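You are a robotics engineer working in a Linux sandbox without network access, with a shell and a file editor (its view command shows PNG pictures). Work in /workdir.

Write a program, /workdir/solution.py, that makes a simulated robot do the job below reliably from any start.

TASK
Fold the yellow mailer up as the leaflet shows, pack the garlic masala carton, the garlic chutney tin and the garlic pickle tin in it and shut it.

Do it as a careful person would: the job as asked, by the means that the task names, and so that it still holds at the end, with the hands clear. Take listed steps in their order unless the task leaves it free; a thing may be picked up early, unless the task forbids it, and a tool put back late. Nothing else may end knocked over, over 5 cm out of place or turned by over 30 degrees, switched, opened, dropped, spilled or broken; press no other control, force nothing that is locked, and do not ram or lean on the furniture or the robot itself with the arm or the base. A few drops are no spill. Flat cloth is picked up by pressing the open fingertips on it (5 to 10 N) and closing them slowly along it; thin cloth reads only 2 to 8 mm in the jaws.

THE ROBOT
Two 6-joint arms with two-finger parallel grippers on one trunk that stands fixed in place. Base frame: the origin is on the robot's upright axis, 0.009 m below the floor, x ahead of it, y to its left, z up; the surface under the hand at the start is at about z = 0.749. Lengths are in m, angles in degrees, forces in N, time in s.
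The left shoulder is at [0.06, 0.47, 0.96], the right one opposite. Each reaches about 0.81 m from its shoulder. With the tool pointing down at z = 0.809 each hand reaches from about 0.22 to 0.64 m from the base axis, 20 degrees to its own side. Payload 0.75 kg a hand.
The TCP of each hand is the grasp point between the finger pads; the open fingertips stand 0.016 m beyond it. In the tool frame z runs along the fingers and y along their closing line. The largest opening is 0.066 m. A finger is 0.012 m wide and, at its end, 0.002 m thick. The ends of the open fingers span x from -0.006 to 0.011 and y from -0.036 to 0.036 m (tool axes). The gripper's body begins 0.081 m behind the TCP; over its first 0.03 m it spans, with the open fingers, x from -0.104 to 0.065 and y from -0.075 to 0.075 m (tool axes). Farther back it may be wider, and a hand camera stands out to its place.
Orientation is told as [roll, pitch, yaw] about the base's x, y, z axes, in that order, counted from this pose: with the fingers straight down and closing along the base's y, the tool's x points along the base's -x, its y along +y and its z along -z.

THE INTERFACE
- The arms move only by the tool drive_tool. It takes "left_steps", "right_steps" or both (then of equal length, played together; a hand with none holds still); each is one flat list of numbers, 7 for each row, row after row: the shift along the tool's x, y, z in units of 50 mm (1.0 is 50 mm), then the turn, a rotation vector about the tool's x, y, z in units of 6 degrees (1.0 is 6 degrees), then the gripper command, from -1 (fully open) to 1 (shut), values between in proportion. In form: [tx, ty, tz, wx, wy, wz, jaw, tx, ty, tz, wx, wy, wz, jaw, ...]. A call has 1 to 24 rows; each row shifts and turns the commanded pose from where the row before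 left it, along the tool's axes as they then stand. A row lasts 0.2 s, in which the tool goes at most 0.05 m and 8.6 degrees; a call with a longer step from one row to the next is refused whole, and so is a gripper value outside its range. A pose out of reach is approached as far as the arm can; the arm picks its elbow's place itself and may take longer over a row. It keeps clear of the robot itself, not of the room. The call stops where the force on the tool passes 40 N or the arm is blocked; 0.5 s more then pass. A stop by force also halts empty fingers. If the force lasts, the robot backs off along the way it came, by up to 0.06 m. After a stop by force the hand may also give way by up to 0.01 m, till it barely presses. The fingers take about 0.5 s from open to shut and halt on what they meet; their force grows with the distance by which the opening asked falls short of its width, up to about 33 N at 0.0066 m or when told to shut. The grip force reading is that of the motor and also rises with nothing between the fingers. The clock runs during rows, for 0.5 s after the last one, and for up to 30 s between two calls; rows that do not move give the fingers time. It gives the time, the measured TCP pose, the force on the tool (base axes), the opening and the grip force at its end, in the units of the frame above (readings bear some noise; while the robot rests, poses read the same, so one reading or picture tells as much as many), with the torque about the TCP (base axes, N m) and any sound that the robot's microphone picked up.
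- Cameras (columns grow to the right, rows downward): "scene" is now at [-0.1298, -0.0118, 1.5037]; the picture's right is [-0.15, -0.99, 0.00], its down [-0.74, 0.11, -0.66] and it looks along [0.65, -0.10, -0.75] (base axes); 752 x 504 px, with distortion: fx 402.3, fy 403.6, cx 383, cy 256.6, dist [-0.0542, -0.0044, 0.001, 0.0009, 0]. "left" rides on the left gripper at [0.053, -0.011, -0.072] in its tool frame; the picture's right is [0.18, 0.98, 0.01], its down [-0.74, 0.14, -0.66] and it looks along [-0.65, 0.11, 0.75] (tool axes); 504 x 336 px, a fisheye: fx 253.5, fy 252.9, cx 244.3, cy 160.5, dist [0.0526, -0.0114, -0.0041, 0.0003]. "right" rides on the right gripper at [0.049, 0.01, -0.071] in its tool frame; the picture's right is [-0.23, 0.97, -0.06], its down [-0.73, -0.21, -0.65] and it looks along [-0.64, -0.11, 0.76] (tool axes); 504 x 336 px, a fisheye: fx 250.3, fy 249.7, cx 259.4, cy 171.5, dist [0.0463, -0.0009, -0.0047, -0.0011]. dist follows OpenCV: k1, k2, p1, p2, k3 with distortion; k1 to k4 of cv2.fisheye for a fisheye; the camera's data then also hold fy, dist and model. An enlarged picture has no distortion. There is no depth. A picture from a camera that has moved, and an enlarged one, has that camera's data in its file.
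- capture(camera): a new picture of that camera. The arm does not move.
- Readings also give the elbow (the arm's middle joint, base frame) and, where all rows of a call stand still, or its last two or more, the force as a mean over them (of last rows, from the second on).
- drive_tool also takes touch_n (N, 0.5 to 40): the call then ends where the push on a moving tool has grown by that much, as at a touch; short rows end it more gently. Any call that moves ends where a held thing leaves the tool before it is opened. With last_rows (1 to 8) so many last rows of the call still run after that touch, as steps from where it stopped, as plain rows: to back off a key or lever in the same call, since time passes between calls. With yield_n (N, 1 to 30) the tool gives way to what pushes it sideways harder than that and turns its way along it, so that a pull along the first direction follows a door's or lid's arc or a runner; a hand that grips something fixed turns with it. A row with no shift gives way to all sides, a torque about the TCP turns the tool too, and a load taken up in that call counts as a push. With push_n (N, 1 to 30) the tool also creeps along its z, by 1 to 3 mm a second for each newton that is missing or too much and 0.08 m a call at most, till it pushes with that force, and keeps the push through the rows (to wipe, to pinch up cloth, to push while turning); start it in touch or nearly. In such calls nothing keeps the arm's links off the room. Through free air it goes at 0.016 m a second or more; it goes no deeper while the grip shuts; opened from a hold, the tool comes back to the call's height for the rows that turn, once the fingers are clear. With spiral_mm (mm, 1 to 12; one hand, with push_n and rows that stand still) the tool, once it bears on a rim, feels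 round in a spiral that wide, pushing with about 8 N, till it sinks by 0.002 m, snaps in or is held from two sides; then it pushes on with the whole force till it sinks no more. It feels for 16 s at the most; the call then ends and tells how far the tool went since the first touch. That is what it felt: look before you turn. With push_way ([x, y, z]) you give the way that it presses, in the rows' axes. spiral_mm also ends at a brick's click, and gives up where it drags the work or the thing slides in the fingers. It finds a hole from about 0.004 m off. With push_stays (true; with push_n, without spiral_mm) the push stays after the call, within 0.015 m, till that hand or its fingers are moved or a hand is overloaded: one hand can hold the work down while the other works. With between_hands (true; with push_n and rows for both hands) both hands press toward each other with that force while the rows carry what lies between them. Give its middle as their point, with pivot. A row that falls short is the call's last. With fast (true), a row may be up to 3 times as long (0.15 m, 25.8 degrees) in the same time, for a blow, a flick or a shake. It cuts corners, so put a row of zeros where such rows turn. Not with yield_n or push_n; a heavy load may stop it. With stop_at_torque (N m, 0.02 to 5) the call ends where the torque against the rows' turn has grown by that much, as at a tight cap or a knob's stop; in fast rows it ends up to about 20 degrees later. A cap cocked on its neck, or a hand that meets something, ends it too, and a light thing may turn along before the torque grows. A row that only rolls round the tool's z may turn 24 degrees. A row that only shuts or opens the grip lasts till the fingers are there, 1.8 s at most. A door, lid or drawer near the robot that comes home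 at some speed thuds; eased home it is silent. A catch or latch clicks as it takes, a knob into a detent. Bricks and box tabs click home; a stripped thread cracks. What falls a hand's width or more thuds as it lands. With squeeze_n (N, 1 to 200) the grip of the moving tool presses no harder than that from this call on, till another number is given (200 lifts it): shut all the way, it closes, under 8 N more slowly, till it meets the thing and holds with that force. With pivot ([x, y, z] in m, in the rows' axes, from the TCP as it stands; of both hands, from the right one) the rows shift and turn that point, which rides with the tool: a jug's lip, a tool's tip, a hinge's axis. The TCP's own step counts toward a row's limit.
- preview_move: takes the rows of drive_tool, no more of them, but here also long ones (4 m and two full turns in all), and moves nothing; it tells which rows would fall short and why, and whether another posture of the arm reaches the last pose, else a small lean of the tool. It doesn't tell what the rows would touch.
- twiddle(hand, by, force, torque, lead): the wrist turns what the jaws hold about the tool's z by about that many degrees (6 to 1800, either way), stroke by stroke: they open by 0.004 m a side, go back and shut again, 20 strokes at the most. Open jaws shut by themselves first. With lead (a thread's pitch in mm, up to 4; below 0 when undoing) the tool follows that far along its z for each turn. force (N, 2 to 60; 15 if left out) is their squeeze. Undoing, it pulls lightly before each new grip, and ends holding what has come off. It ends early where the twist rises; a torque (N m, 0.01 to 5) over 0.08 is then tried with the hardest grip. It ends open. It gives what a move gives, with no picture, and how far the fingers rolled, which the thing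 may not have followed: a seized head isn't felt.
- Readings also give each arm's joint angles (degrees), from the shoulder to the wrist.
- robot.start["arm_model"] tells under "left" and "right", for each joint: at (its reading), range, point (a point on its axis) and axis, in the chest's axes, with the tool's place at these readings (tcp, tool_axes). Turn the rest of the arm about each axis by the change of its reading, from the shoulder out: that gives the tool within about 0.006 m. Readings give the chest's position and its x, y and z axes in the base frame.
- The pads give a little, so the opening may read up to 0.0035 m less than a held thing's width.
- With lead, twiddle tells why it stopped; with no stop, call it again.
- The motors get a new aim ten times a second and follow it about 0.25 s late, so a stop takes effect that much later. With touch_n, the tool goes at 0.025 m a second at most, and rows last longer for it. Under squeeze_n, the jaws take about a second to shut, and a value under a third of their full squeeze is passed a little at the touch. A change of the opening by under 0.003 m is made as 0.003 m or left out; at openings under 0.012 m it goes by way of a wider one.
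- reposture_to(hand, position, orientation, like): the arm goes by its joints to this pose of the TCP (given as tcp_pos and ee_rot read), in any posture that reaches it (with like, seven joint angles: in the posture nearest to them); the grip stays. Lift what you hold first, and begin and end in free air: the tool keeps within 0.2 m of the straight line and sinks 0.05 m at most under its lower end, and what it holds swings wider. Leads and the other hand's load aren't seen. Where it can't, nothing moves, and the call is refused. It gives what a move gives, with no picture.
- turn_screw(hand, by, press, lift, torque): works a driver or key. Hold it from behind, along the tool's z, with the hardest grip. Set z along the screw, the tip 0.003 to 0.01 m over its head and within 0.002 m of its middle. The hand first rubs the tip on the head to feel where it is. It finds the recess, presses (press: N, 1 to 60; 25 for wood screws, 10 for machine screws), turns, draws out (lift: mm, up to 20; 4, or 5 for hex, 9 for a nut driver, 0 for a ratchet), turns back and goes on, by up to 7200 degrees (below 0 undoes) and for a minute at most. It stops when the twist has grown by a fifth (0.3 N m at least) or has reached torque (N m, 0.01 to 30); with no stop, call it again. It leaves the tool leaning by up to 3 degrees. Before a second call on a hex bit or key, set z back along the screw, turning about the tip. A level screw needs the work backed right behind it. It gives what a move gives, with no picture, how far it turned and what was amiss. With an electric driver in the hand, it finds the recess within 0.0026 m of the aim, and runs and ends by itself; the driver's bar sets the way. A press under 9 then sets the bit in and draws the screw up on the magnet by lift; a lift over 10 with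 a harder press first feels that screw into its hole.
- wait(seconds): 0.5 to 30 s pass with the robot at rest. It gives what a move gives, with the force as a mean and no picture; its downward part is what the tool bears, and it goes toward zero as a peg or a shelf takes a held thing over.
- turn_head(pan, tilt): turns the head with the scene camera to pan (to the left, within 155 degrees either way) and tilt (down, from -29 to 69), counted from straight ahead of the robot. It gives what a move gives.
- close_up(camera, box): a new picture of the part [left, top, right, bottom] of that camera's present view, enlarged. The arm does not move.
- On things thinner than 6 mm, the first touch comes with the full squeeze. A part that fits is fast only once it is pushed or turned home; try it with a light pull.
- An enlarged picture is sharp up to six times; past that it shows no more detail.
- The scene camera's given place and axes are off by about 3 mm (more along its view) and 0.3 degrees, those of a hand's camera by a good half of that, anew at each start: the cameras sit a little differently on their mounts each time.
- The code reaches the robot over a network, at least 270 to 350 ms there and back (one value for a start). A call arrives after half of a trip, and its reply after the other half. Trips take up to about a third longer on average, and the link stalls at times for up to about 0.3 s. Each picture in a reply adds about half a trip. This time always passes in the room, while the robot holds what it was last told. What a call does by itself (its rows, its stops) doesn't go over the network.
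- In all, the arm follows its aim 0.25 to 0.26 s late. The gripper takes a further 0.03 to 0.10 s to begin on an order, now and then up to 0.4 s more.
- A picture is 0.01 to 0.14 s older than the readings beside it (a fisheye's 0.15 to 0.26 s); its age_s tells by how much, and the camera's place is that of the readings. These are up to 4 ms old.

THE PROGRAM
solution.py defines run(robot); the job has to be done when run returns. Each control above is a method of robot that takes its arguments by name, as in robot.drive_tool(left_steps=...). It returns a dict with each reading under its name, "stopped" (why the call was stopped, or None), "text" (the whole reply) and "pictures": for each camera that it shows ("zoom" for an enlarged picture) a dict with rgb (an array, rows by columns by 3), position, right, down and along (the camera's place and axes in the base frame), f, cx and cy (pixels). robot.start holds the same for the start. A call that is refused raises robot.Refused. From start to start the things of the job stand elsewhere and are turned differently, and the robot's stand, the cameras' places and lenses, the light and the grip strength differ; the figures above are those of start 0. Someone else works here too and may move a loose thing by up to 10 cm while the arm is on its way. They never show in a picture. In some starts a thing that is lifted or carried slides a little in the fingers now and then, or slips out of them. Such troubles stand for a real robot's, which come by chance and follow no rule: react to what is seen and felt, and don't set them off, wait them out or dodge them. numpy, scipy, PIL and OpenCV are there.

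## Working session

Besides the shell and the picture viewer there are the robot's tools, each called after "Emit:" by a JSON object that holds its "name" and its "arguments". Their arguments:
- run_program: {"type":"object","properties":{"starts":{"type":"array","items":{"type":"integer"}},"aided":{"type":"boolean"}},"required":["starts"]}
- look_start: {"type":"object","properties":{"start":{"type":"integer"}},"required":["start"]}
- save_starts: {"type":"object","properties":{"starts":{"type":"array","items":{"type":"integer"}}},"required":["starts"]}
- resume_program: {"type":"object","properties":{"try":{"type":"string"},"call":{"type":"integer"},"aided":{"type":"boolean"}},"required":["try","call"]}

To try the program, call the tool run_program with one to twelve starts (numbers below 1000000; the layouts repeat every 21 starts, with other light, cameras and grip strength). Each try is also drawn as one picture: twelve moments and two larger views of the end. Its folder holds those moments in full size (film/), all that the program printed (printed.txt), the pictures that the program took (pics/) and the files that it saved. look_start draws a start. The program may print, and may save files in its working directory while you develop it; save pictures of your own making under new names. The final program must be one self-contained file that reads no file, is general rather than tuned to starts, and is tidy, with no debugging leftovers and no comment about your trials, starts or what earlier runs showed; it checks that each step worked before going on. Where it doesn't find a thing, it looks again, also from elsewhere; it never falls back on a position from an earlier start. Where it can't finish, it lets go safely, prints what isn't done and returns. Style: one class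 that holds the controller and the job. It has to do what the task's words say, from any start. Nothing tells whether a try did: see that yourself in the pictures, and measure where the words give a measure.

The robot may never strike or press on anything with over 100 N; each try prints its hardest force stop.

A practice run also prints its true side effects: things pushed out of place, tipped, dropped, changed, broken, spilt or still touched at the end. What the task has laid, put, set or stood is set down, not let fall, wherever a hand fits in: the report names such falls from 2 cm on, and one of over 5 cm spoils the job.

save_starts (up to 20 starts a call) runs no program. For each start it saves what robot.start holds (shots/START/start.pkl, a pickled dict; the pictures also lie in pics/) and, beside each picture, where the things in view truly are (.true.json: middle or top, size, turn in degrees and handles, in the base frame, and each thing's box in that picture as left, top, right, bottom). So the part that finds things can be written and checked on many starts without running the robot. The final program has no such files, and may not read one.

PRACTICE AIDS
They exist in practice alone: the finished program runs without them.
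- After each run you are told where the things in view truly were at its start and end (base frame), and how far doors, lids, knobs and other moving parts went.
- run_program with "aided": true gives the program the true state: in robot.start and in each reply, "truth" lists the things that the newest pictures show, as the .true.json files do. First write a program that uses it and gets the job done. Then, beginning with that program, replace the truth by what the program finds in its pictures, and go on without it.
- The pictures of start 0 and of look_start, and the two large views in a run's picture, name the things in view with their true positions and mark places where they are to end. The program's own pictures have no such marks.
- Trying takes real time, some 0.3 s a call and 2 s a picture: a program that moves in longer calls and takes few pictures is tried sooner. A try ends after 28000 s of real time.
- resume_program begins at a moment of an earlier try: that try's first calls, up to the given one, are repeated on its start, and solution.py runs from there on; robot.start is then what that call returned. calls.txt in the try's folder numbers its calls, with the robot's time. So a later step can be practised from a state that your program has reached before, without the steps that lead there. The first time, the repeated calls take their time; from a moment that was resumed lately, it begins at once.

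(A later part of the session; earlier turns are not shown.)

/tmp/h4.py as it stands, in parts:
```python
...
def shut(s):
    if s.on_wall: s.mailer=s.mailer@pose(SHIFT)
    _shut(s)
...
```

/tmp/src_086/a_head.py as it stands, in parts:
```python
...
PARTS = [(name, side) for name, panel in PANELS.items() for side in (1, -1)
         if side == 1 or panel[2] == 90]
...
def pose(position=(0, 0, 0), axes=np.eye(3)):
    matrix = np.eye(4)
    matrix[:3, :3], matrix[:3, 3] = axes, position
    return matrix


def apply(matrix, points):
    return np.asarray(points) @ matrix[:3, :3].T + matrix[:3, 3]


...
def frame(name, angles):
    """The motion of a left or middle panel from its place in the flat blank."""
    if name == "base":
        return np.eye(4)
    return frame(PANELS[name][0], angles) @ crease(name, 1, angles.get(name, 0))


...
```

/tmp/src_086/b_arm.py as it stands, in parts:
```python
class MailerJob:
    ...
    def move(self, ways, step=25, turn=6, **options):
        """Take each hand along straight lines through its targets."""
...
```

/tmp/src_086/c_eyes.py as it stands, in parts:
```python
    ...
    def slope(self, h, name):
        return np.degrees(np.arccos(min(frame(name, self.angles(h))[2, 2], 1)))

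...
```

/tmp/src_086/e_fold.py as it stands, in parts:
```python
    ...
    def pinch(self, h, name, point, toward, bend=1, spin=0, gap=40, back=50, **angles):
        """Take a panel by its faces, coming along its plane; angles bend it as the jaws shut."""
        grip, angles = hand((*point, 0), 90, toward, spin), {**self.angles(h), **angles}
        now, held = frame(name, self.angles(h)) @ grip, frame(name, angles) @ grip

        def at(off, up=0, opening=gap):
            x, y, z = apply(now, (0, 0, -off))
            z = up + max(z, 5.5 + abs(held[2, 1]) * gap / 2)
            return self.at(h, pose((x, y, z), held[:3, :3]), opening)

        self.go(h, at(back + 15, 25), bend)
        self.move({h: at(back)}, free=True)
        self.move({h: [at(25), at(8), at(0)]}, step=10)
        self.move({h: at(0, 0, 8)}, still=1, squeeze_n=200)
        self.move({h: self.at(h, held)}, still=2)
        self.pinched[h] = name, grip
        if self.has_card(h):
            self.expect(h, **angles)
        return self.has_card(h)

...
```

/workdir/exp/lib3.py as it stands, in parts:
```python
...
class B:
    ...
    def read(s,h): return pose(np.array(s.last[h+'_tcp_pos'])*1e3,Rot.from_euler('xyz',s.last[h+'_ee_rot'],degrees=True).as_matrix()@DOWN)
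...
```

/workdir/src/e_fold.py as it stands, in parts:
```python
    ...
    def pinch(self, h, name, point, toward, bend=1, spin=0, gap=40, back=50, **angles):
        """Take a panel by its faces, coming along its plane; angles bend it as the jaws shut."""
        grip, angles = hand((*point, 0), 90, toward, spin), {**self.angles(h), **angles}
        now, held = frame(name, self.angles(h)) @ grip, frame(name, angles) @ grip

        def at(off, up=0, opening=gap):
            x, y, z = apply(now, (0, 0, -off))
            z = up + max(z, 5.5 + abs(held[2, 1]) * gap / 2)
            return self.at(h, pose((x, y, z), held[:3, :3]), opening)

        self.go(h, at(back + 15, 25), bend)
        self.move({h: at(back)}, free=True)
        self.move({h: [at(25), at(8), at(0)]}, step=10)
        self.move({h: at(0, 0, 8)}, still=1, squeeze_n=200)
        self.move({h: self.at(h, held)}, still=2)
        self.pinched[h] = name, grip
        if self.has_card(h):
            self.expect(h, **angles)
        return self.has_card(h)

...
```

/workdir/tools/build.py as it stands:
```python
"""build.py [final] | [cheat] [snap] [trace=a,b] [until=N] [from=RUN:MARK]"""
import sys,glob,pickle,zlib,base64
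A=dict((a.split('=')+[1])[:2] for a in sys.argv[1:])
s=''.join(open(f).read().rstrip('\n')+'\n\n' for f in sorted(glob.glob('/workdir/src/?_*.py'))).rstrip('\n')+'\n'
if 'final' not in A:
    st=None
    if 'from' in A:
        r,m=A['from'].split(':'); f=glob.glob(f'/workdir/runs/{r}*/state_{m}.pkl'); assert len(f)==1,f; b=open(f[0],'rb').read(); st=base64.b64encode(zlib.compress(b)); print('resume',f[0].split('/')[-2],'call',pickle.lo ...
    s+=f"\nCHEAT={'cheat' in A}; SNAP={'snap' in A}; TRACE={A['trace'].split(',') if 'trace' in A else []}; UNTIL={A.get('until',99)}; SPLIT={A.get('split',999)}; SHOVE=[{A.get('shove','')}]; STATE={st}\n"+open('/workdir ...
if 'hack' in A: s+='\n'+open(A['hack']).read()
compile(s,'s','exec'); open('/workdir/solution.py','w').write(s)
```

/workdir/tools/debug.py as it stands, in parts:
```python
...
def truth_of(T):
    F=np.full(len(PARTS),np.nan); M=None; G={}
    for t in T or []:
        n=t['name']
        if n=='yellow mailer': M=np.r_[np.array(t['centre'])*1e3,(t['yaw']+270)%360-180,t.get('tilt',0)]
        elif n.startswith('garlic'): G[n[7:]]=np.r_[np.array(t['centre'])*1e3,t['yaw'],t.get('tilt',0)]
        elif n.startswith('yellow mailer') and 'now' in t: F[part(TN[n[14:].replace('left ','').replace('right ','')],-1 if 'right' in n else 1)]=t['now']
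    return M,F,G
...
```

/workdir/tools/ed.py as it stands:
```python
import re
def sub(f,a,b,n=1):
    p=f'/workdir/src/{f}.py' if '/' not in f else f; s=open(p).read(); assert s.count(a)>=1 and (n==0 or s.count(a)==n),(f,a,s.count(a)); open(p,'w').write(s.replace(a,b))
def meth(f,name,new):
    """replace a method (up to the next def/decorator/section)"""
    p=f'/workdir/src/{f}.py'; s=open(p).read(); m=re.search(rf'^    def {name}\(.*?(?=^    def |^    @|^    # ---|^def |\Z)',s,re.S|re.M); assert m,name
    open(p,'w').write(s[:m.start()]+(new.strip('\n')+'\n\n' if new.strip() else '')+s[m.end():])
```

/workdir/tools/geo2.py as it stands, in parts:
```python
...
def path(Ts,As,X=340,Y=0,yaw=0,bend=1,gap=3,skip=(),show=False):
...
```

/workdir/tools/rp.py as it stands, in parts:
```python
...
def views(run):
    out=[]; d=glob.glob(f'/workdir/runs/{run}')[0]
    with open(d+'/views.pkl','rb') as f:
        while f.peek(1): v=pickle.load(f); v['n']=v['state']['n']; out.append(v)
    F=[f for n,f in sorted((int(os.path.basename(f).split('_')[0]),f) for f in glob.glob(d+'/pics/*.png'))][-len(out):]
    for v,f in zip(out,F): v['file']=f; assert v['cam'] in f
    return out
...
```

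View /workdir/v/a.png

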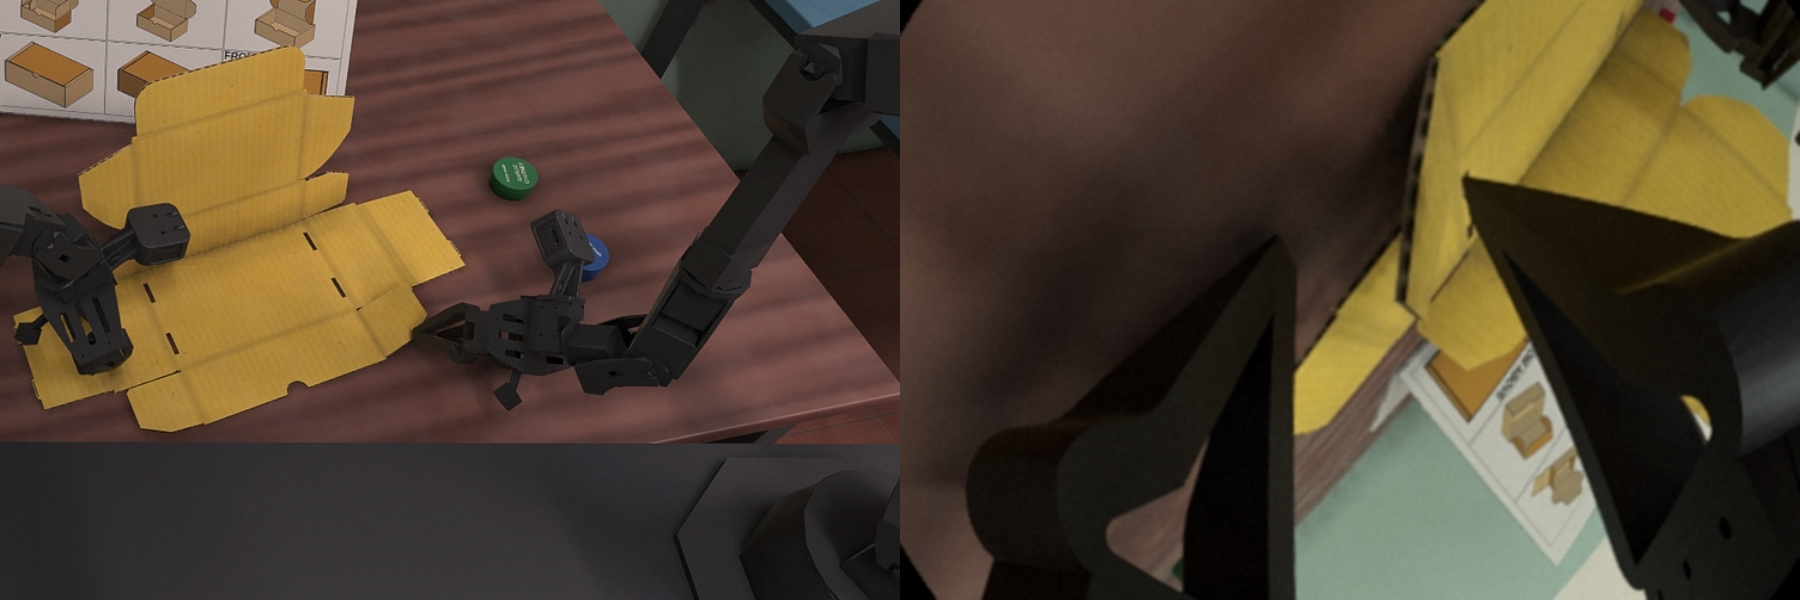

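```bash
cd /workdir && export OMP_NUM_THREADS=1 && grep -h "lift_edge" runs/08[35]_*/log.txt | grep look | head -3 | cut -c1-260; python - <<'E'
exec(open('/workdir/tools/rp.py').read())
S={}
for d in sorted(glob.glob('/workdir/runs/08[35]_*')+glob.glob('/workdir/runs/075_*')):
    V=views(os.path.basename(d))
    for v,w in zip(V,V[1:]):
        if 'lift_edge' in v['where']:
            F=truth_of(v['truth'])[1]; k=np.argmax(abs(w['state']['seen_folds']-v['state']['seen_folds']))
            S.setdefault(PARTS[k][0],[]).append(int(w['state']['seen_folds'][k]))
for k,v in S.items(): print(k,sorted(v))
E
python - <<'E'
exec(open('/workdir/tools/ed.py').read())
sub('e_fold','''        """Take a panel by its faces, coming along its plane; angles bend it as the jaws shut."""
''','''        """Take a panel by its faces, coming along its plane; angles bend it as the jaws shut.

        The lower fingertip keeps about midway between the table and the panel's raised edge.
        """
''')
sub('e_fold','''frame(name, angles) @ grip

        def at(off, up=0, opening=gap):
            x, y, z = apply(now, (0, 0, -off))
            z = up + max(z, 5.5 + abs(held[2, 1]) * gap / 2)
            return self.at(h, pose((x, y, z), held[:3, :3]), opening)
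''','''frame(name, angles) @ grip
        lowest = min(0.37 * self.slope(h, name), 10) + abs(held[2, 1]) * gap / 2

        def at(off, up=0, opening=gap):
            x, y, z = apply(now, (0, 0, -off))
            return self.at(h, pose((x, y, up + max(z, lowest)), held[:3, :3]), opening)
''')
E
python tools/build.py trace=pinch until=4
```

```text
111 203s look raise_wall:12.lift_edge:35 True met1.00 M[339.9  26.1 737.4  25.7] err[-3.1 -1.9  4.4 -0.3] Lbe26
150 307s look raise_wall:12.lift_edge:35 True met0.92 M[383.9 -70.4 737.4  16.5] err[-4.1 -1.4  4.4 -0.5] b83 Lbe4 Rfe26(28)
269 645s look crease_side:8.lift_edge:35 True met0.89 M[332.9   2.  737.4  -0.5] err[-4.1 -1.   4.4 -0.5] b78 f88 k3 Lbe80 Rbe80 Lfe81 Rfe85(81) Lt1(4) Li21(20)
back_ear [0, 1, 1, 4, 23, 24, 25, 25, 25, 25, 25, 25, 26, 26, 26, 27, 27, 27, 27, 27, 27, 27, 28, 28, 28, 28, 28, 28, 28, 28, 28, 29]
front_ear [0, 2, 2, 2, 3, 3, 6, 6, 6, 7, 9, 9, 13, 24, 24, 25, 25, 25, 25, 25, 25, 26, 26, 26, 26, 26, 26, 26, 27, 27, 27, 27, 27, 28, 28, 28, 28, 28, 28, 28, 29]
inner [1, 16, 16, 18, 18, 19, 19, 19, 19, 19, 19, 19, 19, 19, 19, 20, 20, 20, 20, 20, 20, 20, 20, 20, 20, 21, 21, 21, 21, 21, 21, 21, 21, 21, 21, 21, 21, 21, 21, 21, 21, 21, 21, 22, 22, 22, 22, 22, 22, 22, 22, 23, 23, 23, 23, 23, 24]
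flap [0]
front [0, 0, 1]
```

Emit:
{"name": "run_program", "arguments": {"starts": [101,82], "aided": true}}

```text
start 101: the program ran to its end; ended at 499 s after 230 calls; force stops 0; side effects: none; picture: runs/093_start101/film.png
truly, at the start (base frame, m): yellow mailer middle [0.25, -0.004, 0.732], turned -72.0 degrees; garlic masala carton middle [0.499, 0.284, 0.741], turned 53.0 degrees; yellow mailer inside top [0.254, -0.003, 0.733], turned -72.0 degrees; garlic chutney tin middle [0.539, -0.244, 0.741], turned 1.0 degrees; garlic pickle tin middle [0.416, -0.357, 0.742], turned -157.0 degrees; yellow mailer left back ear middle [0.301, 0.14, 0.732], turned to 0.0 degrees (shut 90.0, open 0.0); yellow mailer back wall middle [0.339, 0.024, 0.732], turned to -0.0 degrees (shut 90.0, open 0.0); yellow mailer left lid wing middle [0.394, 0.157, 0.732], turned to 0.0 degrees (shut 90.0, open 0.0); yellow mailer lid middle [0.426, 0.052, 0.732], turned to -0.0 degrees (shut 90.0, open 0.0); yellow mailer left outer wall middle [0.211, 0.12, 0.732], turned to 0.0 degrees (shut 90.0, open 0.0); yellow mailer right inner wall middle [0.311, -0.194, 0.732], turned to 0.0 degrees (shut 90.0, open 0.0); yellow mailer left wall top middle [0.201, 0.153, 0.732], turned to 0.0 degrees (shut 90.0, open 0.0); yellow mailer right wall top middle [0.3, -0.161, 0.732], turned to 0.0 degrees (shut 90.0, open 0.0); yellow mailer left inner wall middle [0.19, 0.186, 0.732], turned to 0.0 degrees (shut 90.0, open 0.0); yellow mailer tuck flap middle [0.51, 0.078, 0.732], turned to -0.0 degrees (shut 90.0, open 0.0); yellow mailer right back ear middle [0.375, -0.093, 0.732], turned to 0.0 degrees (shut 90.0, open 0.0)
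truly, at the end (base frame, m): yellow mailer middle [0.338, 0.007, 0.732], turned -92.0 degrees; garlic masala carton middle [0.504, 0.335, 0.741], turned 52.0 degrees; yellow mailer inside top [0.342, 0.007, 0.734], turned -92.0 degrees; garlic chutney tin middle [0.569, -0.362, 0.741], turned 1.0 degrees; garlic pickle tin middle [0.432, -0.422, 0.742], turned -155.0 degrees; yellow mailer left lid wing middle [0.426, 0.114, 0.854], turned to 0.1 degrees (shut 90.0, open 0.0); yellow mailer left inner wall middle [0.345, 0.206, 0.733], turned to -0.0 degrees (shut 90.0, open 0.0); yellow mailer left wall top middle [0.344, 0.172, 0.732], turned to 1.3 degrees (shut 90.0, open 0.0); yellow mailer left front ear middle [0.275, 0.131, 0.762], turned to -7.9 degrees (shut 90.0, open 0.0); yellow mailer left back ear middle [0.408, 0.127, 0.762], turned to 3.2 degrees (shut 90.0, open 0.0); yellow mailer left outer wall middle [0.343, 0.137, 0.732], turned to -0.0 degrees (shut 90.0, open 0.0); yellow mailer right inner wall middle [0.331, -0.192, 0.733], turned to -0.0 degrees (shut 90.0, open 0.0); yellow mailer tuck flap middle [0.438, 0.003, 0.939], turned to -0.0 degrees (shut 90.0, open 0.0); yellow mailer right lid wing middle [0.418, -0.106, 0.854], turned to 0.1 degrees (shut 90.0, open 0.0); yellow mailer right wall top middle [0.332, -0.158, 0.732], turned to 0.0 degrees (shut 90.0, open 0.0); yellow mailer lid middle [0.422, 0.004, 0.853], turned to 0.1 degrees (shut 90.0, open 0.0)
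truly, parts that move: yellow mailer left back ear turns from 90 (shut) to 0 (open) degrees: 0 at the start, -23 to 44.3 on the way, 3.2 at the end; yellow mailer back wall turns from 90 (shut) to 0 (open) degrees: -0 at the start, -0 to 144.1 on the way, 79.4 at the end; yellow mailer left lid wing turns from 90 (shut) to 0 (open) degrees: 0 at the start, 0 to 0.1 on the way, 0.1 at the end; yellow mailer lid turns from 90 (shut) to 0 (open) degrees: -0 at the start, -0.1 to 0.1 on the way, 0.1 at the end; yellow mailer left outer wall turns from 90 (shut) to 0 (open) degrees: 0 at the start, -2 to 2.5 on the way, -0 at the end; yellow mailer right inner wall turns from 90 (shut) to 0 (open) degrees: 0 at the start, 0 to 0 on the way, -0 at the end; yellow mailer left wall top turns from 90 (shut) to 0 (open) degrees: 0 at the start, 0 to 2 on the way, 1.3 at the end; yellow mailer right wall top turns from 90 (shut) to 0 (open) degrees: 0 at the start, 0 to 0 on the way, 0 at the end

start 82: the program ran to its end; ended at 514 s after 230 calls; force stops 0; side effects: none; picture: runs/093_start82/film.png
truly, at the start (base frame, m): yellow mailer middle [0.337, -0.009, 0.742], turned -94.0 degrees; garlic masala carton middle [0.586, 0.274, 0.751], turned -152.0 degrees; yellow mailer inside top [0.341, -0.009, 0.743], turned -94.0 degrees; garlic chutney tin middle [0.577, -0.268, 0.75], turned 57.0 degrees; garlic pickle tin middle [0.426, -0.25, 0.753], turned 45.0 degrees; yellow mailer right inner wall middle [0.322, -0.207, 0.742], turned to 0.0 degrees (shut 90.0, open 0.0); yellow mailer left front ear middle [0.255, 0.12, 0.742], turned to -0.0 degrees (shut 90.0, open 0.0); yellow mailer right wall top middle [0.325, -0.173, 0.742],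 turned to 0.0 degrees (shut 90.0, open 0.0); yellow mailer right outer wall middle [0.327, -0.138, 0.742], turned to 0.0 degrees (shut 90.0, open 0.0); yellow mailer left outer wall middle [0.347, 0.121, 0.742], turned to 0.0 degrees (shut 90.0, open 0.0); yellow mailer front wall middle [0.245, -0.002, 0.742], turned to 0.0 degrees (shut 90.0, open 0.0); yellow mailer right back ear middle [0.419, -0.138, 0.742], turned to 0.0 degrees (shut 90.0, open 0.0); yellow mailer left wall top middle [0.35, 0.156, 0.742], turned to 0.0 degrees (shut 90.0, open 0.0); yellow mailer left inner wall middle [0.352, 0.19, 0.742], turned to 0.0 degrees (shut 90.0, open 0.0); yellow mailer right front ear middle [0.237, -0.124, 0.742], turned to -0.0 degrees (shut 90.0, open 0.0); yellow mailer left back ear middle [0.438, 0.106, 0.742], turned to 0.0 degrees (shut 90.0, open 0.0)
truly, at the end (base frame, m): yellow mailer middle [0.328, -0.022, 0.742], turned -94.0 degrees; garlic masala carton middle [0.651, 0.302, 0.751], turned -153.0 degrees; yellow mailer inside top [0.332, -0.023, 0.743], turned -94.0 degrees; garlic chutney tin middle [0.535, -0.34, 0.75], turned 57.0 degrees; garlic pickle tin middle [0.43, -0.342, 0.753], turned 45.0 degrees; yellow mailer right lid wing middle [0.402, -0.138, 0.864], turned to 0.1 degrees (shut 90.0, open 0.0); yellow mailer right inner wall middle [0.314, -0.221, 0.743], turned to 0.8 degrees (shut 90.0, open 0.0); yellow mailer right wall top middle [0.317, -0.187, 0.742], turned to 1.2 degrees (shut 90.0, open 0.0); yellow mailer right back ear middle [0.385, -0.149, 0.772], turned to 3.4 degrees (shut 90.0, open 0.0); yellow mailer right front ear middle [0.253, -0.14, 0.772], turned to -6.7 degrees (shut 90.0, open 0.0); yellow mailer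 right outer wall middle [0.319, -0.152, 0.742], turned to -0.0 degrees (shut 90.0, open 0.0); yellow mailer tuck flap middle [0.423, -0.029, 0.95], turned to -0.0 degrees (shut 90.0, open 0.0); yellow mailer lid middle [0.41, -0.028, 0.863], turned to 0.9 degrees (shut 90.0, open 0.0); yellow mailer left inner wall middle [0.343, 0.176, 0.743], turned to 0.1 degrees (shut 90.0, open 0.0); yellow mailer left wall top middle [0.34, 0.142, 0.742], turned to 0.6 degrees (shut 90.0, open 0.0); yellow mailer back wall middle [0.395, -0.027, 0.773], turned to 80.3 degrees (shut 90.0, open 0.0)
truly, parts that move: yellow mailer right inner wall turns from 90 (shut) to 0 (open) degrees: 0 at the start, 0 to 1.2 on the way, 0.8 at the end; yellow mailer left front ear turns from 90 (shut) to 0 (open) degrees: -0 at the start, -21.4 to 135.7 on the way, 80.8 at the end; yellow mailer right wall top turns from 90 (shut) to 0 (open) degrees: 0 at the start, 0 to 1.7 on the way, 1.2 at the end; yellow mailer right outer wall turns from 90 (shut) to 0 (open) degrees: 0 at the start, -1.1 to 2.2 on the way, -0 at the end; yellow mailer left outer wall turns from 90 (shut) to 0 (open) degrees: 0 at the start, 0 to 2.1 on the way, 0.4 at the end; yellow mailer front wall turns from 90 (shut) to 0 (open) degrees: 0 at the start, 0 to 144.1 on the way, 86.1 at the end; yellow mailer right back ear turns from 90 (shut) to 0 (open) degrees: 0 at the start, -22.9 to 59.9 on the way, 3.4 at the end; yellow mailer left wall top turns from 90 (shut) to 0 (open) degrees: 0 at the start, 0 to 0.7 on the way, 0.6 at the end
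```

```bash
cd /workdir && export OMP_NUM_THREADS=1; cat > tools/ends.py <<'E'
"""ends.py RUN: the last scene picture (after packing) and the last close-up of each try"""
import sys,glob,cv2,numpy as np,os
A=[]
for d in sorted(glob.glob(f'/workdir/runs/{sys.argv[1]}_*'),key=lambda d:int(d.split('start')[1])):
    last=lambda k:cv2.imread(max(glob.glob(d+f'/pics/*_{k}.png'),key=lambda f:int(os.path.basename(f).split('_')[0])))
    a=cv2.resize(last('scene')[200:370,270:480],(360,290),interpolation=cv2.INTER_CUBIC); b=cv2.resize(last('zoom'),(360,290))
    cv2.putText(a,d.split('start')[1],(5,22),0,0.8,(255,255,255),2); A.append(np.vstack([a,b]))
n=(len(A)+1)//2; A+=[A[0]*0]*(len(A)%2)
cv2.imwrite('/workdir/v/a.png',np.vstack([np.hstack(A[:n]),np.hstack(A[n:])]))
E
python tools/ends.py 090; grep "pinch" runs/093_start101/log.txt | cut -c1-230 | sed -n '12,26p'
```

```text
164 314s    > raise_wall:16.pinch:17 r w2.1 off[ 2.8 -6.   5.2] F27 
164 314s pinch right front_ear True 2.1
185 375s    > fold_ears:6.pinch:13.go:6 r w39.9 off[-3.4 -0.9 -0.4] F1 
187 383s    > fold_ears:6.pinch:13.go:11 r w39.9 off[-5.2 -0.8 -3.7] F9 
188 384s    > fold_ears:6.pinch:14 r w39.9 off[-3.3 -0.6 -2.5] F8 
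189 386s    > fold_ears:6.pinch:15 r w39.9 off[-2.2 -1.  -2.1] F10 
190 387s    > fold_ears:6.pinch:16 r w7.7 off[-1.4 -0.8 -1.9] F9 
191 389s    > fold_ears:6.pinch:17 r w1.8 off[-0.9 -0.8 -2. ] F9 
191 389s pinch right back_ear True 1.8
202 429s    > fold_ears:10.pinch:13.go:6 r w39.9 off[-0.5 -3.9  0.6] F6 
205 438s    > fold_ears:10.pinch:13.go:11 r w39.9 off[ 0.3 -0.2  0.5] F8 
206 439s    > fold_ears:10.pinch:14 r w39.9 off[ 0.4  0.8 -0.3] F3 
207 441s    > fold_ears:10.pinch:15 r w39.9 off[ 1.8 -1.8  0.4] F4 
208 442s    > fold_ears:10.pinch:16 r w7.7 off[ 1.5 -2.   0. ] F5 
209 444s    > fold_ears:10.pinch:17 r w1.8 off[ 1.4 -2.  -0.5] F8 
```

View /workdir/v/a.png

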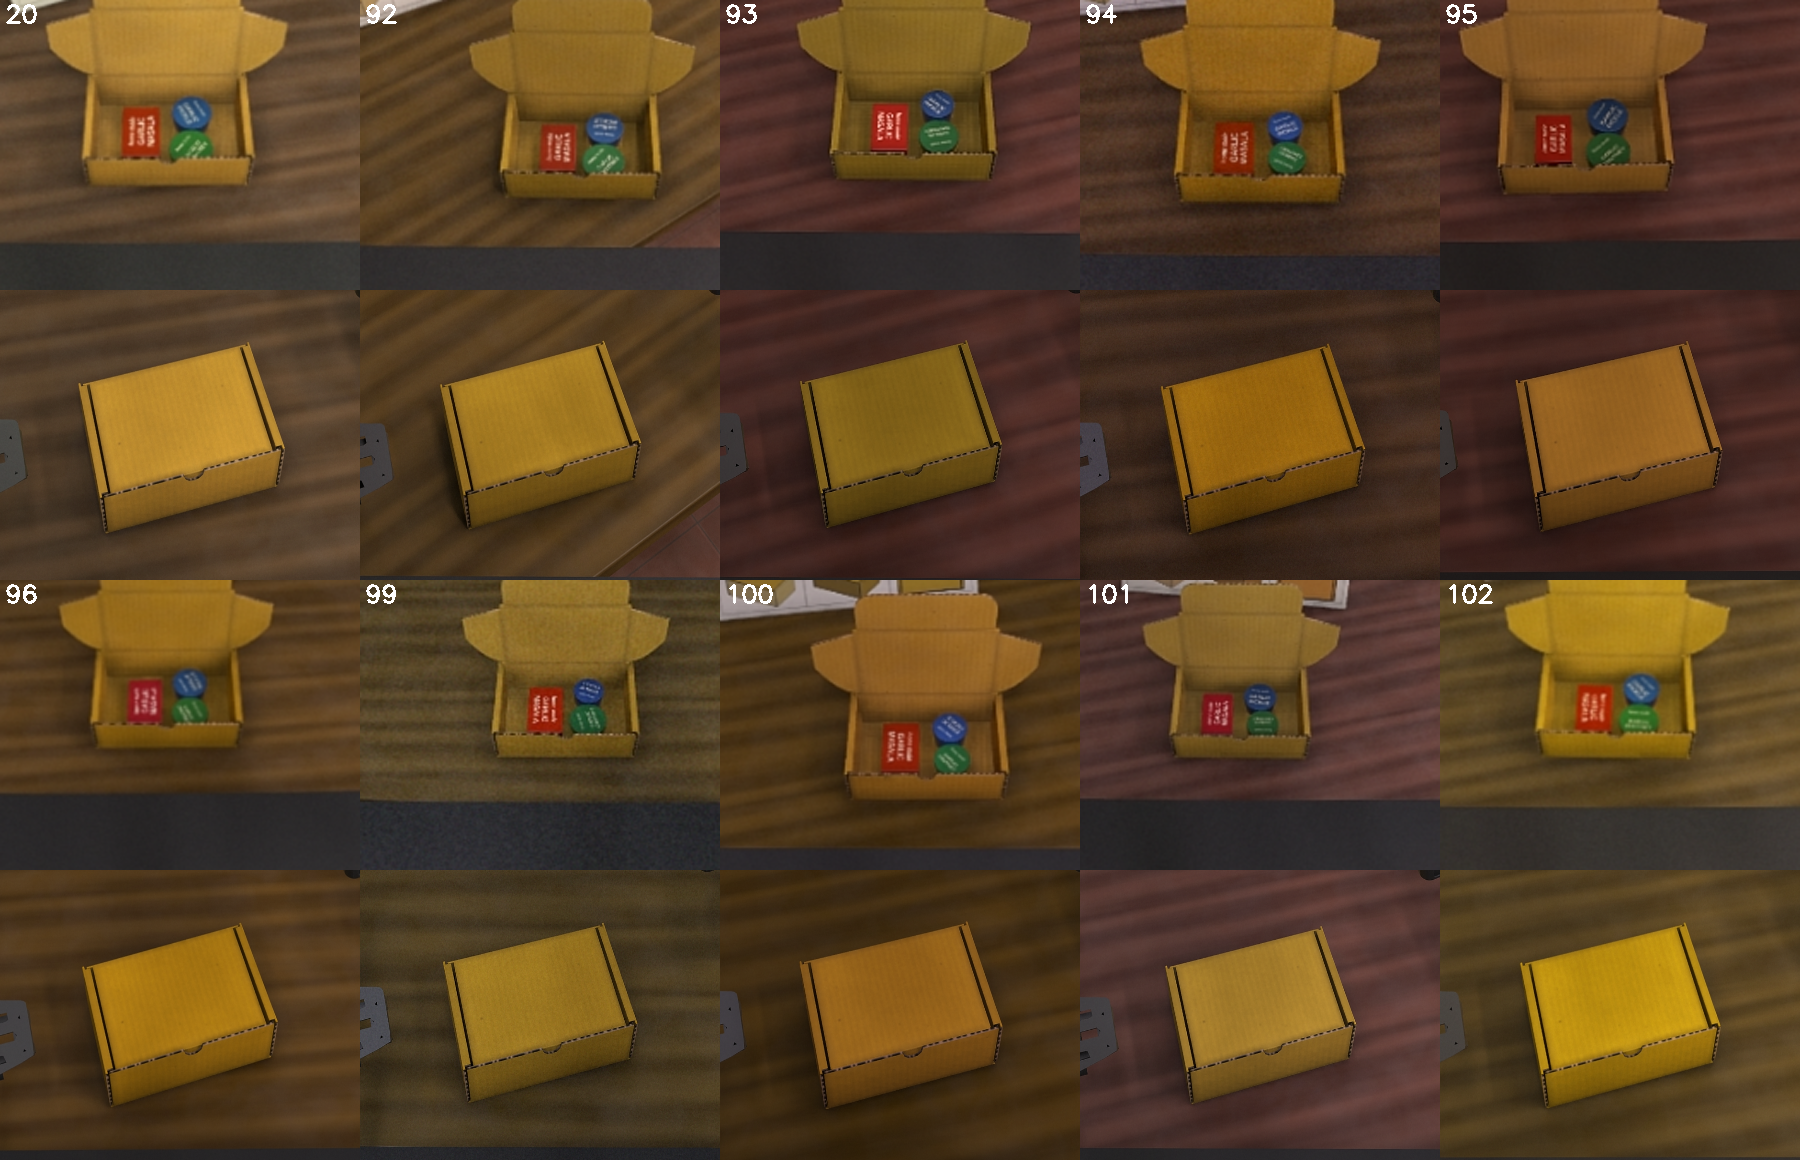

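```bash
cd /workdir && for s in 101 82; do grep "pinch:1[4-7]" runs/093_start$s/log.txt | grep raise | cut -c1-130; done; echo; grep -l "raise_wall:[0-9]*.pinch" runs/0[5-8]*/log.txt | tr '\n' ' '; grep -h "> \(raise_wall\|crease_side\):[0-9]*.pinch:1[2-5] " runs/0[5-8]*/log.txt | cut -c1-130 | tail -24
```

```text
123 209s    > raise_wall:16.pinch:14 l w39.9 off[3.9 0.6 1.4] F7 
124 211s    > raise_wall:16.pinch:15 l w39.9 off[-1.9 -0.3  0.2] F7 
125 212s    > raise_wall:16.pinch:16 l w8.0 off[-1.3 -0.8 -0.3] F8 
126 214s    > raise_wall:16.pinch:17 l w1.8 off[-0.3  3.1  4.3] F28 
161 309s    > raise_wall:16.pinch:14 r w39.9 off[-0.5 -2.8 -2.5] F7 
162 311s    > raise_wall:16.pinch:15 r w39.9 off[-1.2 -0.6 -0.2] F9 
163 313s    > raise_wall:16.pinch:16 r w8.0 off[ 0.2 -2.6  0.1] F3 
164 314s    > raise_wall:16.pinch:17 r w2.1 off[ 2.8 -6.   5.2] F27 
122 214s    > raise_wall:16.pinch:14 r w40.0 off[-0.1 -0.   0.4] F3 
123 216s    > raise_wall:16.pinch:15 r w40.0 off[-2.2 -2.  -1.2] F18 
124 217s    > raise_wall:16.pinch:16 r w7.9 off[-2.2 -2.  -1.2] F17 
125 218s    > raise_wall:16.pinch:17 r w2.0 off[ 1.2 -4.3  5.8] F23 
160 313s    > raise_wall:16.pinch:14 l w40.0 off[-2.2  3.  -1.6] F8 
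161 315s    > raise_wall:16.pinch:15 l w40.0 off[-2.4  1.2 -2.3] F8 
162 321s    > raise_wall:16.pinch:16 l w8.3 off[-2.   2.5 -2.6] F8 
163 322s    > raise_wall:16.pinch:17 l w3.1 off[0.5 6.1 1.5] F24 

runs/050_start0/log.txt runs/050_start3/log.txt runs/061_start34/log.txt runs/061_start35/log.txt runs/061_start44/log.txt runs/068_start39/log.txt runs/068_start40/log.txt runs/068_start42/log.txt runs/069_start46/log.txt runs/069_start47/log.txt runs/075_start70/log.txt runs/083_start82/log.txt runs/084_start82/log.txt runs/085_start98/log.txt 356 795s    > crease_side:11.pinch:12 l w40.0 off[-1.   1.1 -0.5] F8 M[346.2   1.5 736.8   1.3] err[ 2.2 -0.5  3.8  0.3] b88 f89 L
358 797s    > crease_side:11.pinch:13 l w8.1 off[ 0.   0.7 -1.2] F7 M[346.2   1.5 736.8   1.3] err[ 2.2 -0.5  3.8  0.3] b88 f89 Lb
360 799s    > crease_side:11.pinch:14 l w1.9 off[-0.2  2.  -3. ] F10 M[346.2   1.5 736.8   1.3] err[ 2.2 -0.5  3.8  0.3] b88 f89 L
395 899s    > crease_side:11.pinch:12 l w40.0 off[-0.9 -0.8 -0.9] F7 M[329.8  -3.  745.1   1.2] err[-3.2  3.   3.1  0.2] b89 f91 L
397 901s    > crease_side:11.pinch:13 l w7.9 off[ 0.5 -0.5 -2. ] F8 M[329.8  -3.  745.1   1.2] err[-3.2  3.   3.1  0.2] b89 f91 Lb
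399 903s    > crease_side:11.pinch:14 l w1.9 off[ 0.1  0.3 -2.7] F11 M[329.8  -3.  745.1   1.2] err[-3.2  3.   3.1  1.2] b89 f91 L
130 220s    > raise_wall:16.pinch:12 r w40.0 off[-1.3 -0.4 -1.7] F16 TRUE[337.  -8. 742.  -4.   0.] Rbe26.7
132 222s    > raise_wall:16.pinch:13 r w7.9 off[-1.8  0.  -2.8] F17 TRUE[337.  -8. 742.  -4.   0.] Rbe34.3
134 224s    > raise_wall:16.pinch:14 r w1.8 off[ 0.3 -0.6  1.7] F18 TRUE[338.  -8. 742.  -4.   0.] Rbe44.3
181 338s    > raise_wall:16.pinch:12 l w40.0 off[-0.5 -2.2  0.7] F8 TRUE[400.  64. 742. -23.   0.] Rbe3.5 Lfe32.2
183 340s    > raise_wall:16.pinch:13 l w7.7 off[-0.3 -2.   0.3] F8 TRUE[400.  64. 742. -23.   0.] Rbe3.5 Lfe39.5
185 342s    > raise_wall:16.pinch:14 l w2.2 off[ 0.4 -0.4 -0.1] F9 TRUE[401.  64. 742. -23.   0.] Rbe3.5 Lfe52.5
```

```bash
cd /workdir && export OMP_NUM_THREADS=1 && python - <<'E'
exec(open('/workdir/tools/ed.py').read())
sub('e_fold','''        lowest = min(0.37''','''        halfway = pose((now + held)[:3, 3] / 2, held[:3, :3])
        lowest = min(0.37''')
sub('e_fold','''self.move({h: at(0, 0, 8)}, still=1, squeeze_n=200)''','''self.move({h: [at(0, 0, 8), self.at(h, halfway, 8)]}, still=1, squeeze_n=200)''')
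E
grep -n "self.pinch(" src/*.py | cut -c1-150; python tools/build.py trace=pinch; sed -n '/def gather/,/def steps/p' src/e_fold.py
```

```text
src/e_fold.py:177:                self.pinch(h, "wing", (205, 120), 30, gap=30)
src/e_fold.py:233:            self.pinch(h, ear, (103 * ahead, 120),
src/e_fold.py:255:                    self.pinch(h, ear, (101, 128), 58, -1, back=55)
src/e_fold.py:259:                    self.pinch(h, ear, (-101, 125), 180, back=40)
src/e_fold.py:277:            self.pinch(h, "inner", (-5, 210), 100, back=45, top=top, inner=0)
src/e_fold.py:406:            self.pinch(h, "wing", (213, 125), 0, gap=26, back=45)
src/e_fold.py:417:            self.pinch(RIGHT, "flap", (287, 45), 48, spin=180, gap=30)
    def gather(self, h):
        """Draw the front and the back wall upright, by pressing on the ears of one side."""
        now = self.angles(h)

        def at(share, up, push=0):
            angles = {**now, **{wall: now[wall] + (91 - now[wall]) * share
                                for wall in ("back", "front")}}
            ends = []
            for ear, ahead in (("back_ear", 1), ("front_ear", -1)):
                rim = np.array([(ahead * np.interp(y, (95, 127, 151), (121.5, 119, 106)), y, 0)
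                                for y in range(100, 150)])
                nearest = abs(apply(frame(ear, now), rim)[:, 0] - 33 * ahead).argmin()
                ends.append(apply(frame(ear, angles), rim[nearest]))
            y = unit(ends[0] - ends[1])
            x = unit(np.cross(y, [0, -sin(5), -cos(5)]))
            tips = pose(np.mean(ends, 0) + [0, 0, up], np.c_[x, y, np.cross(x, y)])
            return self.at(h, tips, norm(ends[0] - ends[1]) - 2, (0, 0, -push))

        self.move({h: at(0, 30)}, free=True)
        self.move({h: at(0, 10)}, free=True)
        self.move({h: [at(0, 1), at(0, -2, 8)]}, step=3)
        for share in (0.5, 1):
            self.move({h: at(share, -3, 8)}, still=1)

    def rolling(self, h, outer, curl, push=0, shift=(0, 0, 0)):
        """The target at which the leading finger lies on a side wall that is rolled so far."""
        top, slope = min(90, 0.85 * curl), outer + curl
        panel = frame("inner", {"outer": outer, "top": top, "inner": curl - top})
        tilt = np.interp(slope, (90, 150, 185, 230), (30, 26, 24, 0))
        point = apply(panel, (-16, np.interp(slope, (150, 200), (210, 216)), -2))
        if slope < 73:
            point = apply(panel, (-16, 228, -1.5)) + [0, 1 - 18 * cos(73), -18 * sin(73)]
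        gap = min(62, (102 - point[1]) / cos(tilt)) if slope > 175 else 62
        force = push * np.array([0, -sin(max(slope, 73)) * (slope < 180), cos(max(slope, 73))])
        return self.at(h, hand(point + shift, tilt, lean=17) @ pose((0, gap / 2, 0)), gap, force)

    def push_over(self, h):
        """Push a side wall up with the leading finger, and curl it in between the fingers."""
        now = self.angles(h)
        start = min(now["outer"], 90), min(now["top"] + now["inner"], 150), 0
        far, near = ((0, 40, 50), (0, 25, 0)) if sum(start) < 125 else ((0, 8, 100), (0, 7, 12))
        self.go(h, self.rolling(h, *start, far))
        self.move({h: self.rolling(h, *start, near)}, free=True)
        stages = np.maximum(start, [start, (70, 56, 1), (84, 70, 1.5), (88, 88, 2), (89, 105, 3),
                                    (90, 125, 3), (90, 145, 2), (90, 168, 0)])
        self.move({h: [self.rolling(h, *stage) for a, b in zip(stages, stages[1:])
                       for stage in np.linspace(a, b, 4)]}, step=6)
        self.expect(h, outer=90, top=90, inner=90, back=89, front=89, back_ear=90, front_ear=90)

    def astride(self, h, z, gap=0, push=0, y=94.7, tilt=0):
        """The target at which the fingers stand on both sides of a side wall."""
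        return self.at(h, hand((-16, y, z), tilt, lean=18), gap, (0, 0, -push))

    def close_wall(self, h, height, clicks):
        """Squeeze a rolled wall flat and work its tabs home, till so many clicks are heard.

        As the hand rocks and sinks from its height, it draws the inner wall down.
        """
        def rock(*stages, **options):
            self.move({h: [self.astride(h, z, 0, push, tilt=tilt) for z, push, tilt in stages]},
                      step=2, turn=1.5, still=3, firm=True, **options)

        self.move({h: self.astride(h, height)}, still=4, squeeze_n=8)
        rock((height, 0, 0), squeeze_n=200)
        for up in range(3, 9):
            if self.width(h) > 11:
                rock((height + up, 0, 7), (height - 2, 4, 0))
        for z in np.arange(height - 3, 2, -2).clip(11):
            rock((z, 8, 5), squeeze_n=8)
            rock((z, 8, 5), squeeze_n=200)
            rock((z, 8, -5))
            if self.clicks >= clicks:
                break
        rock((z, 5, 0))

    def rolled(self, h):
        now = self.angles(h)
        return now["outer"] > 80 and now["top"] + now["inner"] > 160

    def roll_side(self, h):
        """Roll a side wall up and in over the ears, till its tabs click into the base."""
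        other, clicks = OTHER[h], self.clicks + 2
        if self.rolled(other):
            self.grab_wall(other)
        else:
            self.go(other, self.at(other, hand((-15, 200, 125), 5, spin=-90), 60))
            self.look()
            self.gather(other)
        for height in (14, 34, 40):
            stayed = self.rolled(h)
            self.push_over(h)
            self.close_wall(h, 14 if stayed else height, clicks)
            locked = stayed or self.clicks >= clicks
            if locked and not self.on_wall:
                self.leave(other)
            gap, y = (36, 90) if locked else (OPEN, 86)
            self.move({h: self.astride(h, 12, gap, y=y)}, still=2)
            self.move({h: self.astride(h, 80, gap, y=y)})
            self.leave(h)
            self.look(h, SIDE_SHAPES)
            if locked:
                break
        if not (locked and self.rolled(h)):
            raise RuntimeError(f"the {h} inner wall's tabs do not click home")
        if self.on_wall:
            self.free_wall()
        self.hold(h, None, [(-25, 93)], [1], 62.5, gap=40, force=19)
        self.wait(4)
        self.leave(h)
        self.look()

    def fold_wing(self, h):
        self.relocate(self.work_place(RIGHT, 362, 0, -7 * (1 - SIDE[h])), (16, 5))
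        self.grab_wall(OTHER[h])
        for attempt in self.attempts(h, "wing", 80):
            self.pinch(h, "wing", (213, 125), 0, gap=26, back=45)
            self.turn(h, hold=25, wing=156 + 3 * attempt)
            self.turn(h, wing=90)
            self.release(h, gap=24, back=45, away=(0, 110, 20))
            self.look(h, flap=(-24, 12), wing=(0, 110))
        if h == LEFT:
            self.free_wall()

    def fold_flap(self):
        for _ in self.attempts(RIGHT, "flap", 40):
            self.grab_wall(LEFT)
            self.pinch(RIGHT, "flap", (287, 45), 48, spin=180, gap=30)
            self.turn(RIGHT, hold=25, flap=94)
            self.turn(RIGHT, flap=56)
            self.release(RIGHT, gap=24, away=(0, 50, 50))
            self.look(flap=(-20, 80))

    def cupping(self, lid, flap, radius, up=0):
        """The target at which one fingertip lies on the tuck flap and the other on the lid."""
        angles = {"back": 90, "lid": lid, "flap": flap}
        point = apply(frame("flap", angles), (244.8 + radius, 30, -1.5))
        lean = np.interp(lid, (30, 67), (np.interp(flap, (75, 115), (0, 4)), 37))
        slack = 22 if up else np.interp(flap, (50, 95, 115), (16, 8, 2))
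        gap = min(OPEN, (radius * sin(flap) + slack) / cos(lid - lean))
        tips = hand((gap / 2, 0, up), np.interp(lid, (0, 30), (27, 10)), spin=-90)
        return self.at(RIGHT, pose(point, rot("y", -lean)) @ tips, gap, (0, 0, 0 if up else -3))

    def pressing(self, lid, lean=0, gap=60, push=3):
        """The target at which the fingertips lie on the lid near its front edge."""
        point = apply(frame("lid", {"back": 90, "lid": lid}), (210, 30, -1.5))
        tips = pose(point, rot("y", -lean)) @ hand((-gap / 2, 0, 0), 12, spin=-90)
        return self.at(RIGHT, tips, gap, (0, 0, -push))

    def tuck_flap(self):
        """Cup the flap toward the lid and lower both, till the flap is behind the front wall.

        The flap is bent no farther than need be, for its spring is what keeps the lid shut.
        With the lid already half down, cupping would push the box off, so the left hand backs it.
        """
        def cup(*stages):
            self.move({RIGHT: [self.cupping(*stage) for a, b in zip(stages, stages[1:])
                               for stage in np.linspace(a, b, 6)]}, step=4, turn=4)

        def behind(*point):
            return self.at(LEFT, hand(point, 30, lean=-18))

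        lid, flap = min(self.angles(RIGHT)["lid"], 55), min(self.angles(RIGHT)["flap"], 90)
        backed, bent = lid > 30, 128 if lid > 30 else 118
        if backed:
            self.go(LEFT, behind(60, 200, 150))
            self.move({LEFT: [behind(90, 0, 110), behind(80, -20, 45)]}, free=True)
            self.move({LEFT: behind(66, -20, 45)}, step=3)
        self.go(RIGHT, self.at(RIGHT, hand((0, 200, 250), 21, spin=-90), 60))
        for up in (25, 8):
            self.move({RIGHT: self.cupping(lid, flap, 46, up)}, free=True)
        cup((lid, flap, 46), (lid, 100, 44), (lid, bent, 42))
        if self.on_wall:
            self.free_wall()
        cup((lid, bent, 42), (max(lid, 30), bent + 4, 42), (56, bent + 12, 42), (72, 132, 41))
        if self.width(RIGHT) > self.gap[RIGHT] + 9:
            raise RuntimeError("the tuck flap is wedged between the jaws")
        cup((72, 132, 41), (75, 104, 28))
        self.move({RIGHT: [self.pressing(76, 20, 48), self.pressing(78)]}, step=4, turn=4)
        if backed:
            self.move({LEFT: behind(85, 0, 60)})
            self.leave(LEFT)

    def lid_is_shut(self):
        """Measure the lid and the flap from the side, since from above a gap hardly shows."""
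        self.look(RIGHT, LID_SHAPES)
        self.go(RIGHT, self.at(RIGHT, hand((-10, 230, 70), 45, spin=-90), OPEN))
        view = self.picture(RIGHT)
        self.leave(RIGHT)
        self.scan(view, RIGHT, LID_SHAPES)
        spread = np.r_[8, 8, 8, 1, 1, 1, [5 * (name in LID_SHAPES[0]) for name, _ in PARTS]]
        _, self.folds, met, _ = self.align(view, self.mailer, self.folds, self.mailer[:3, 3],
                                           spread)
        return met > 0.5 and self.angles(RIGHT)["lid"] > 88

    def shut_lid(self):
        """Tuck the flap in and press the lid home, for so long that its crease sets."""
        if not self.on_wall and self.lid_is_shut():
            return
        x, _, z = apply(frame("flap", self.angles(RIGHT)), (300, 0, 0))
        if x < -64 or z > 58:
            self.tuck_flap()
        else:
            self.go(RIGHT, self.pressing(40, push=0))
        self.move({RIGHT: [self.pressing(84, push=4), self.pressing(90, push=6),
                           self.pressing(91, push=12)]}, step=3, firm=True)
        self.expect(RIGHT, **LID_SHAPES[0])
        self.wait(30)
        self.leave(RIGHT)
        self.wait(15)
        if not self.lid_is_shut():
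            raise RuntimeError("the lid does not stay shut")

    def steps(self):
```

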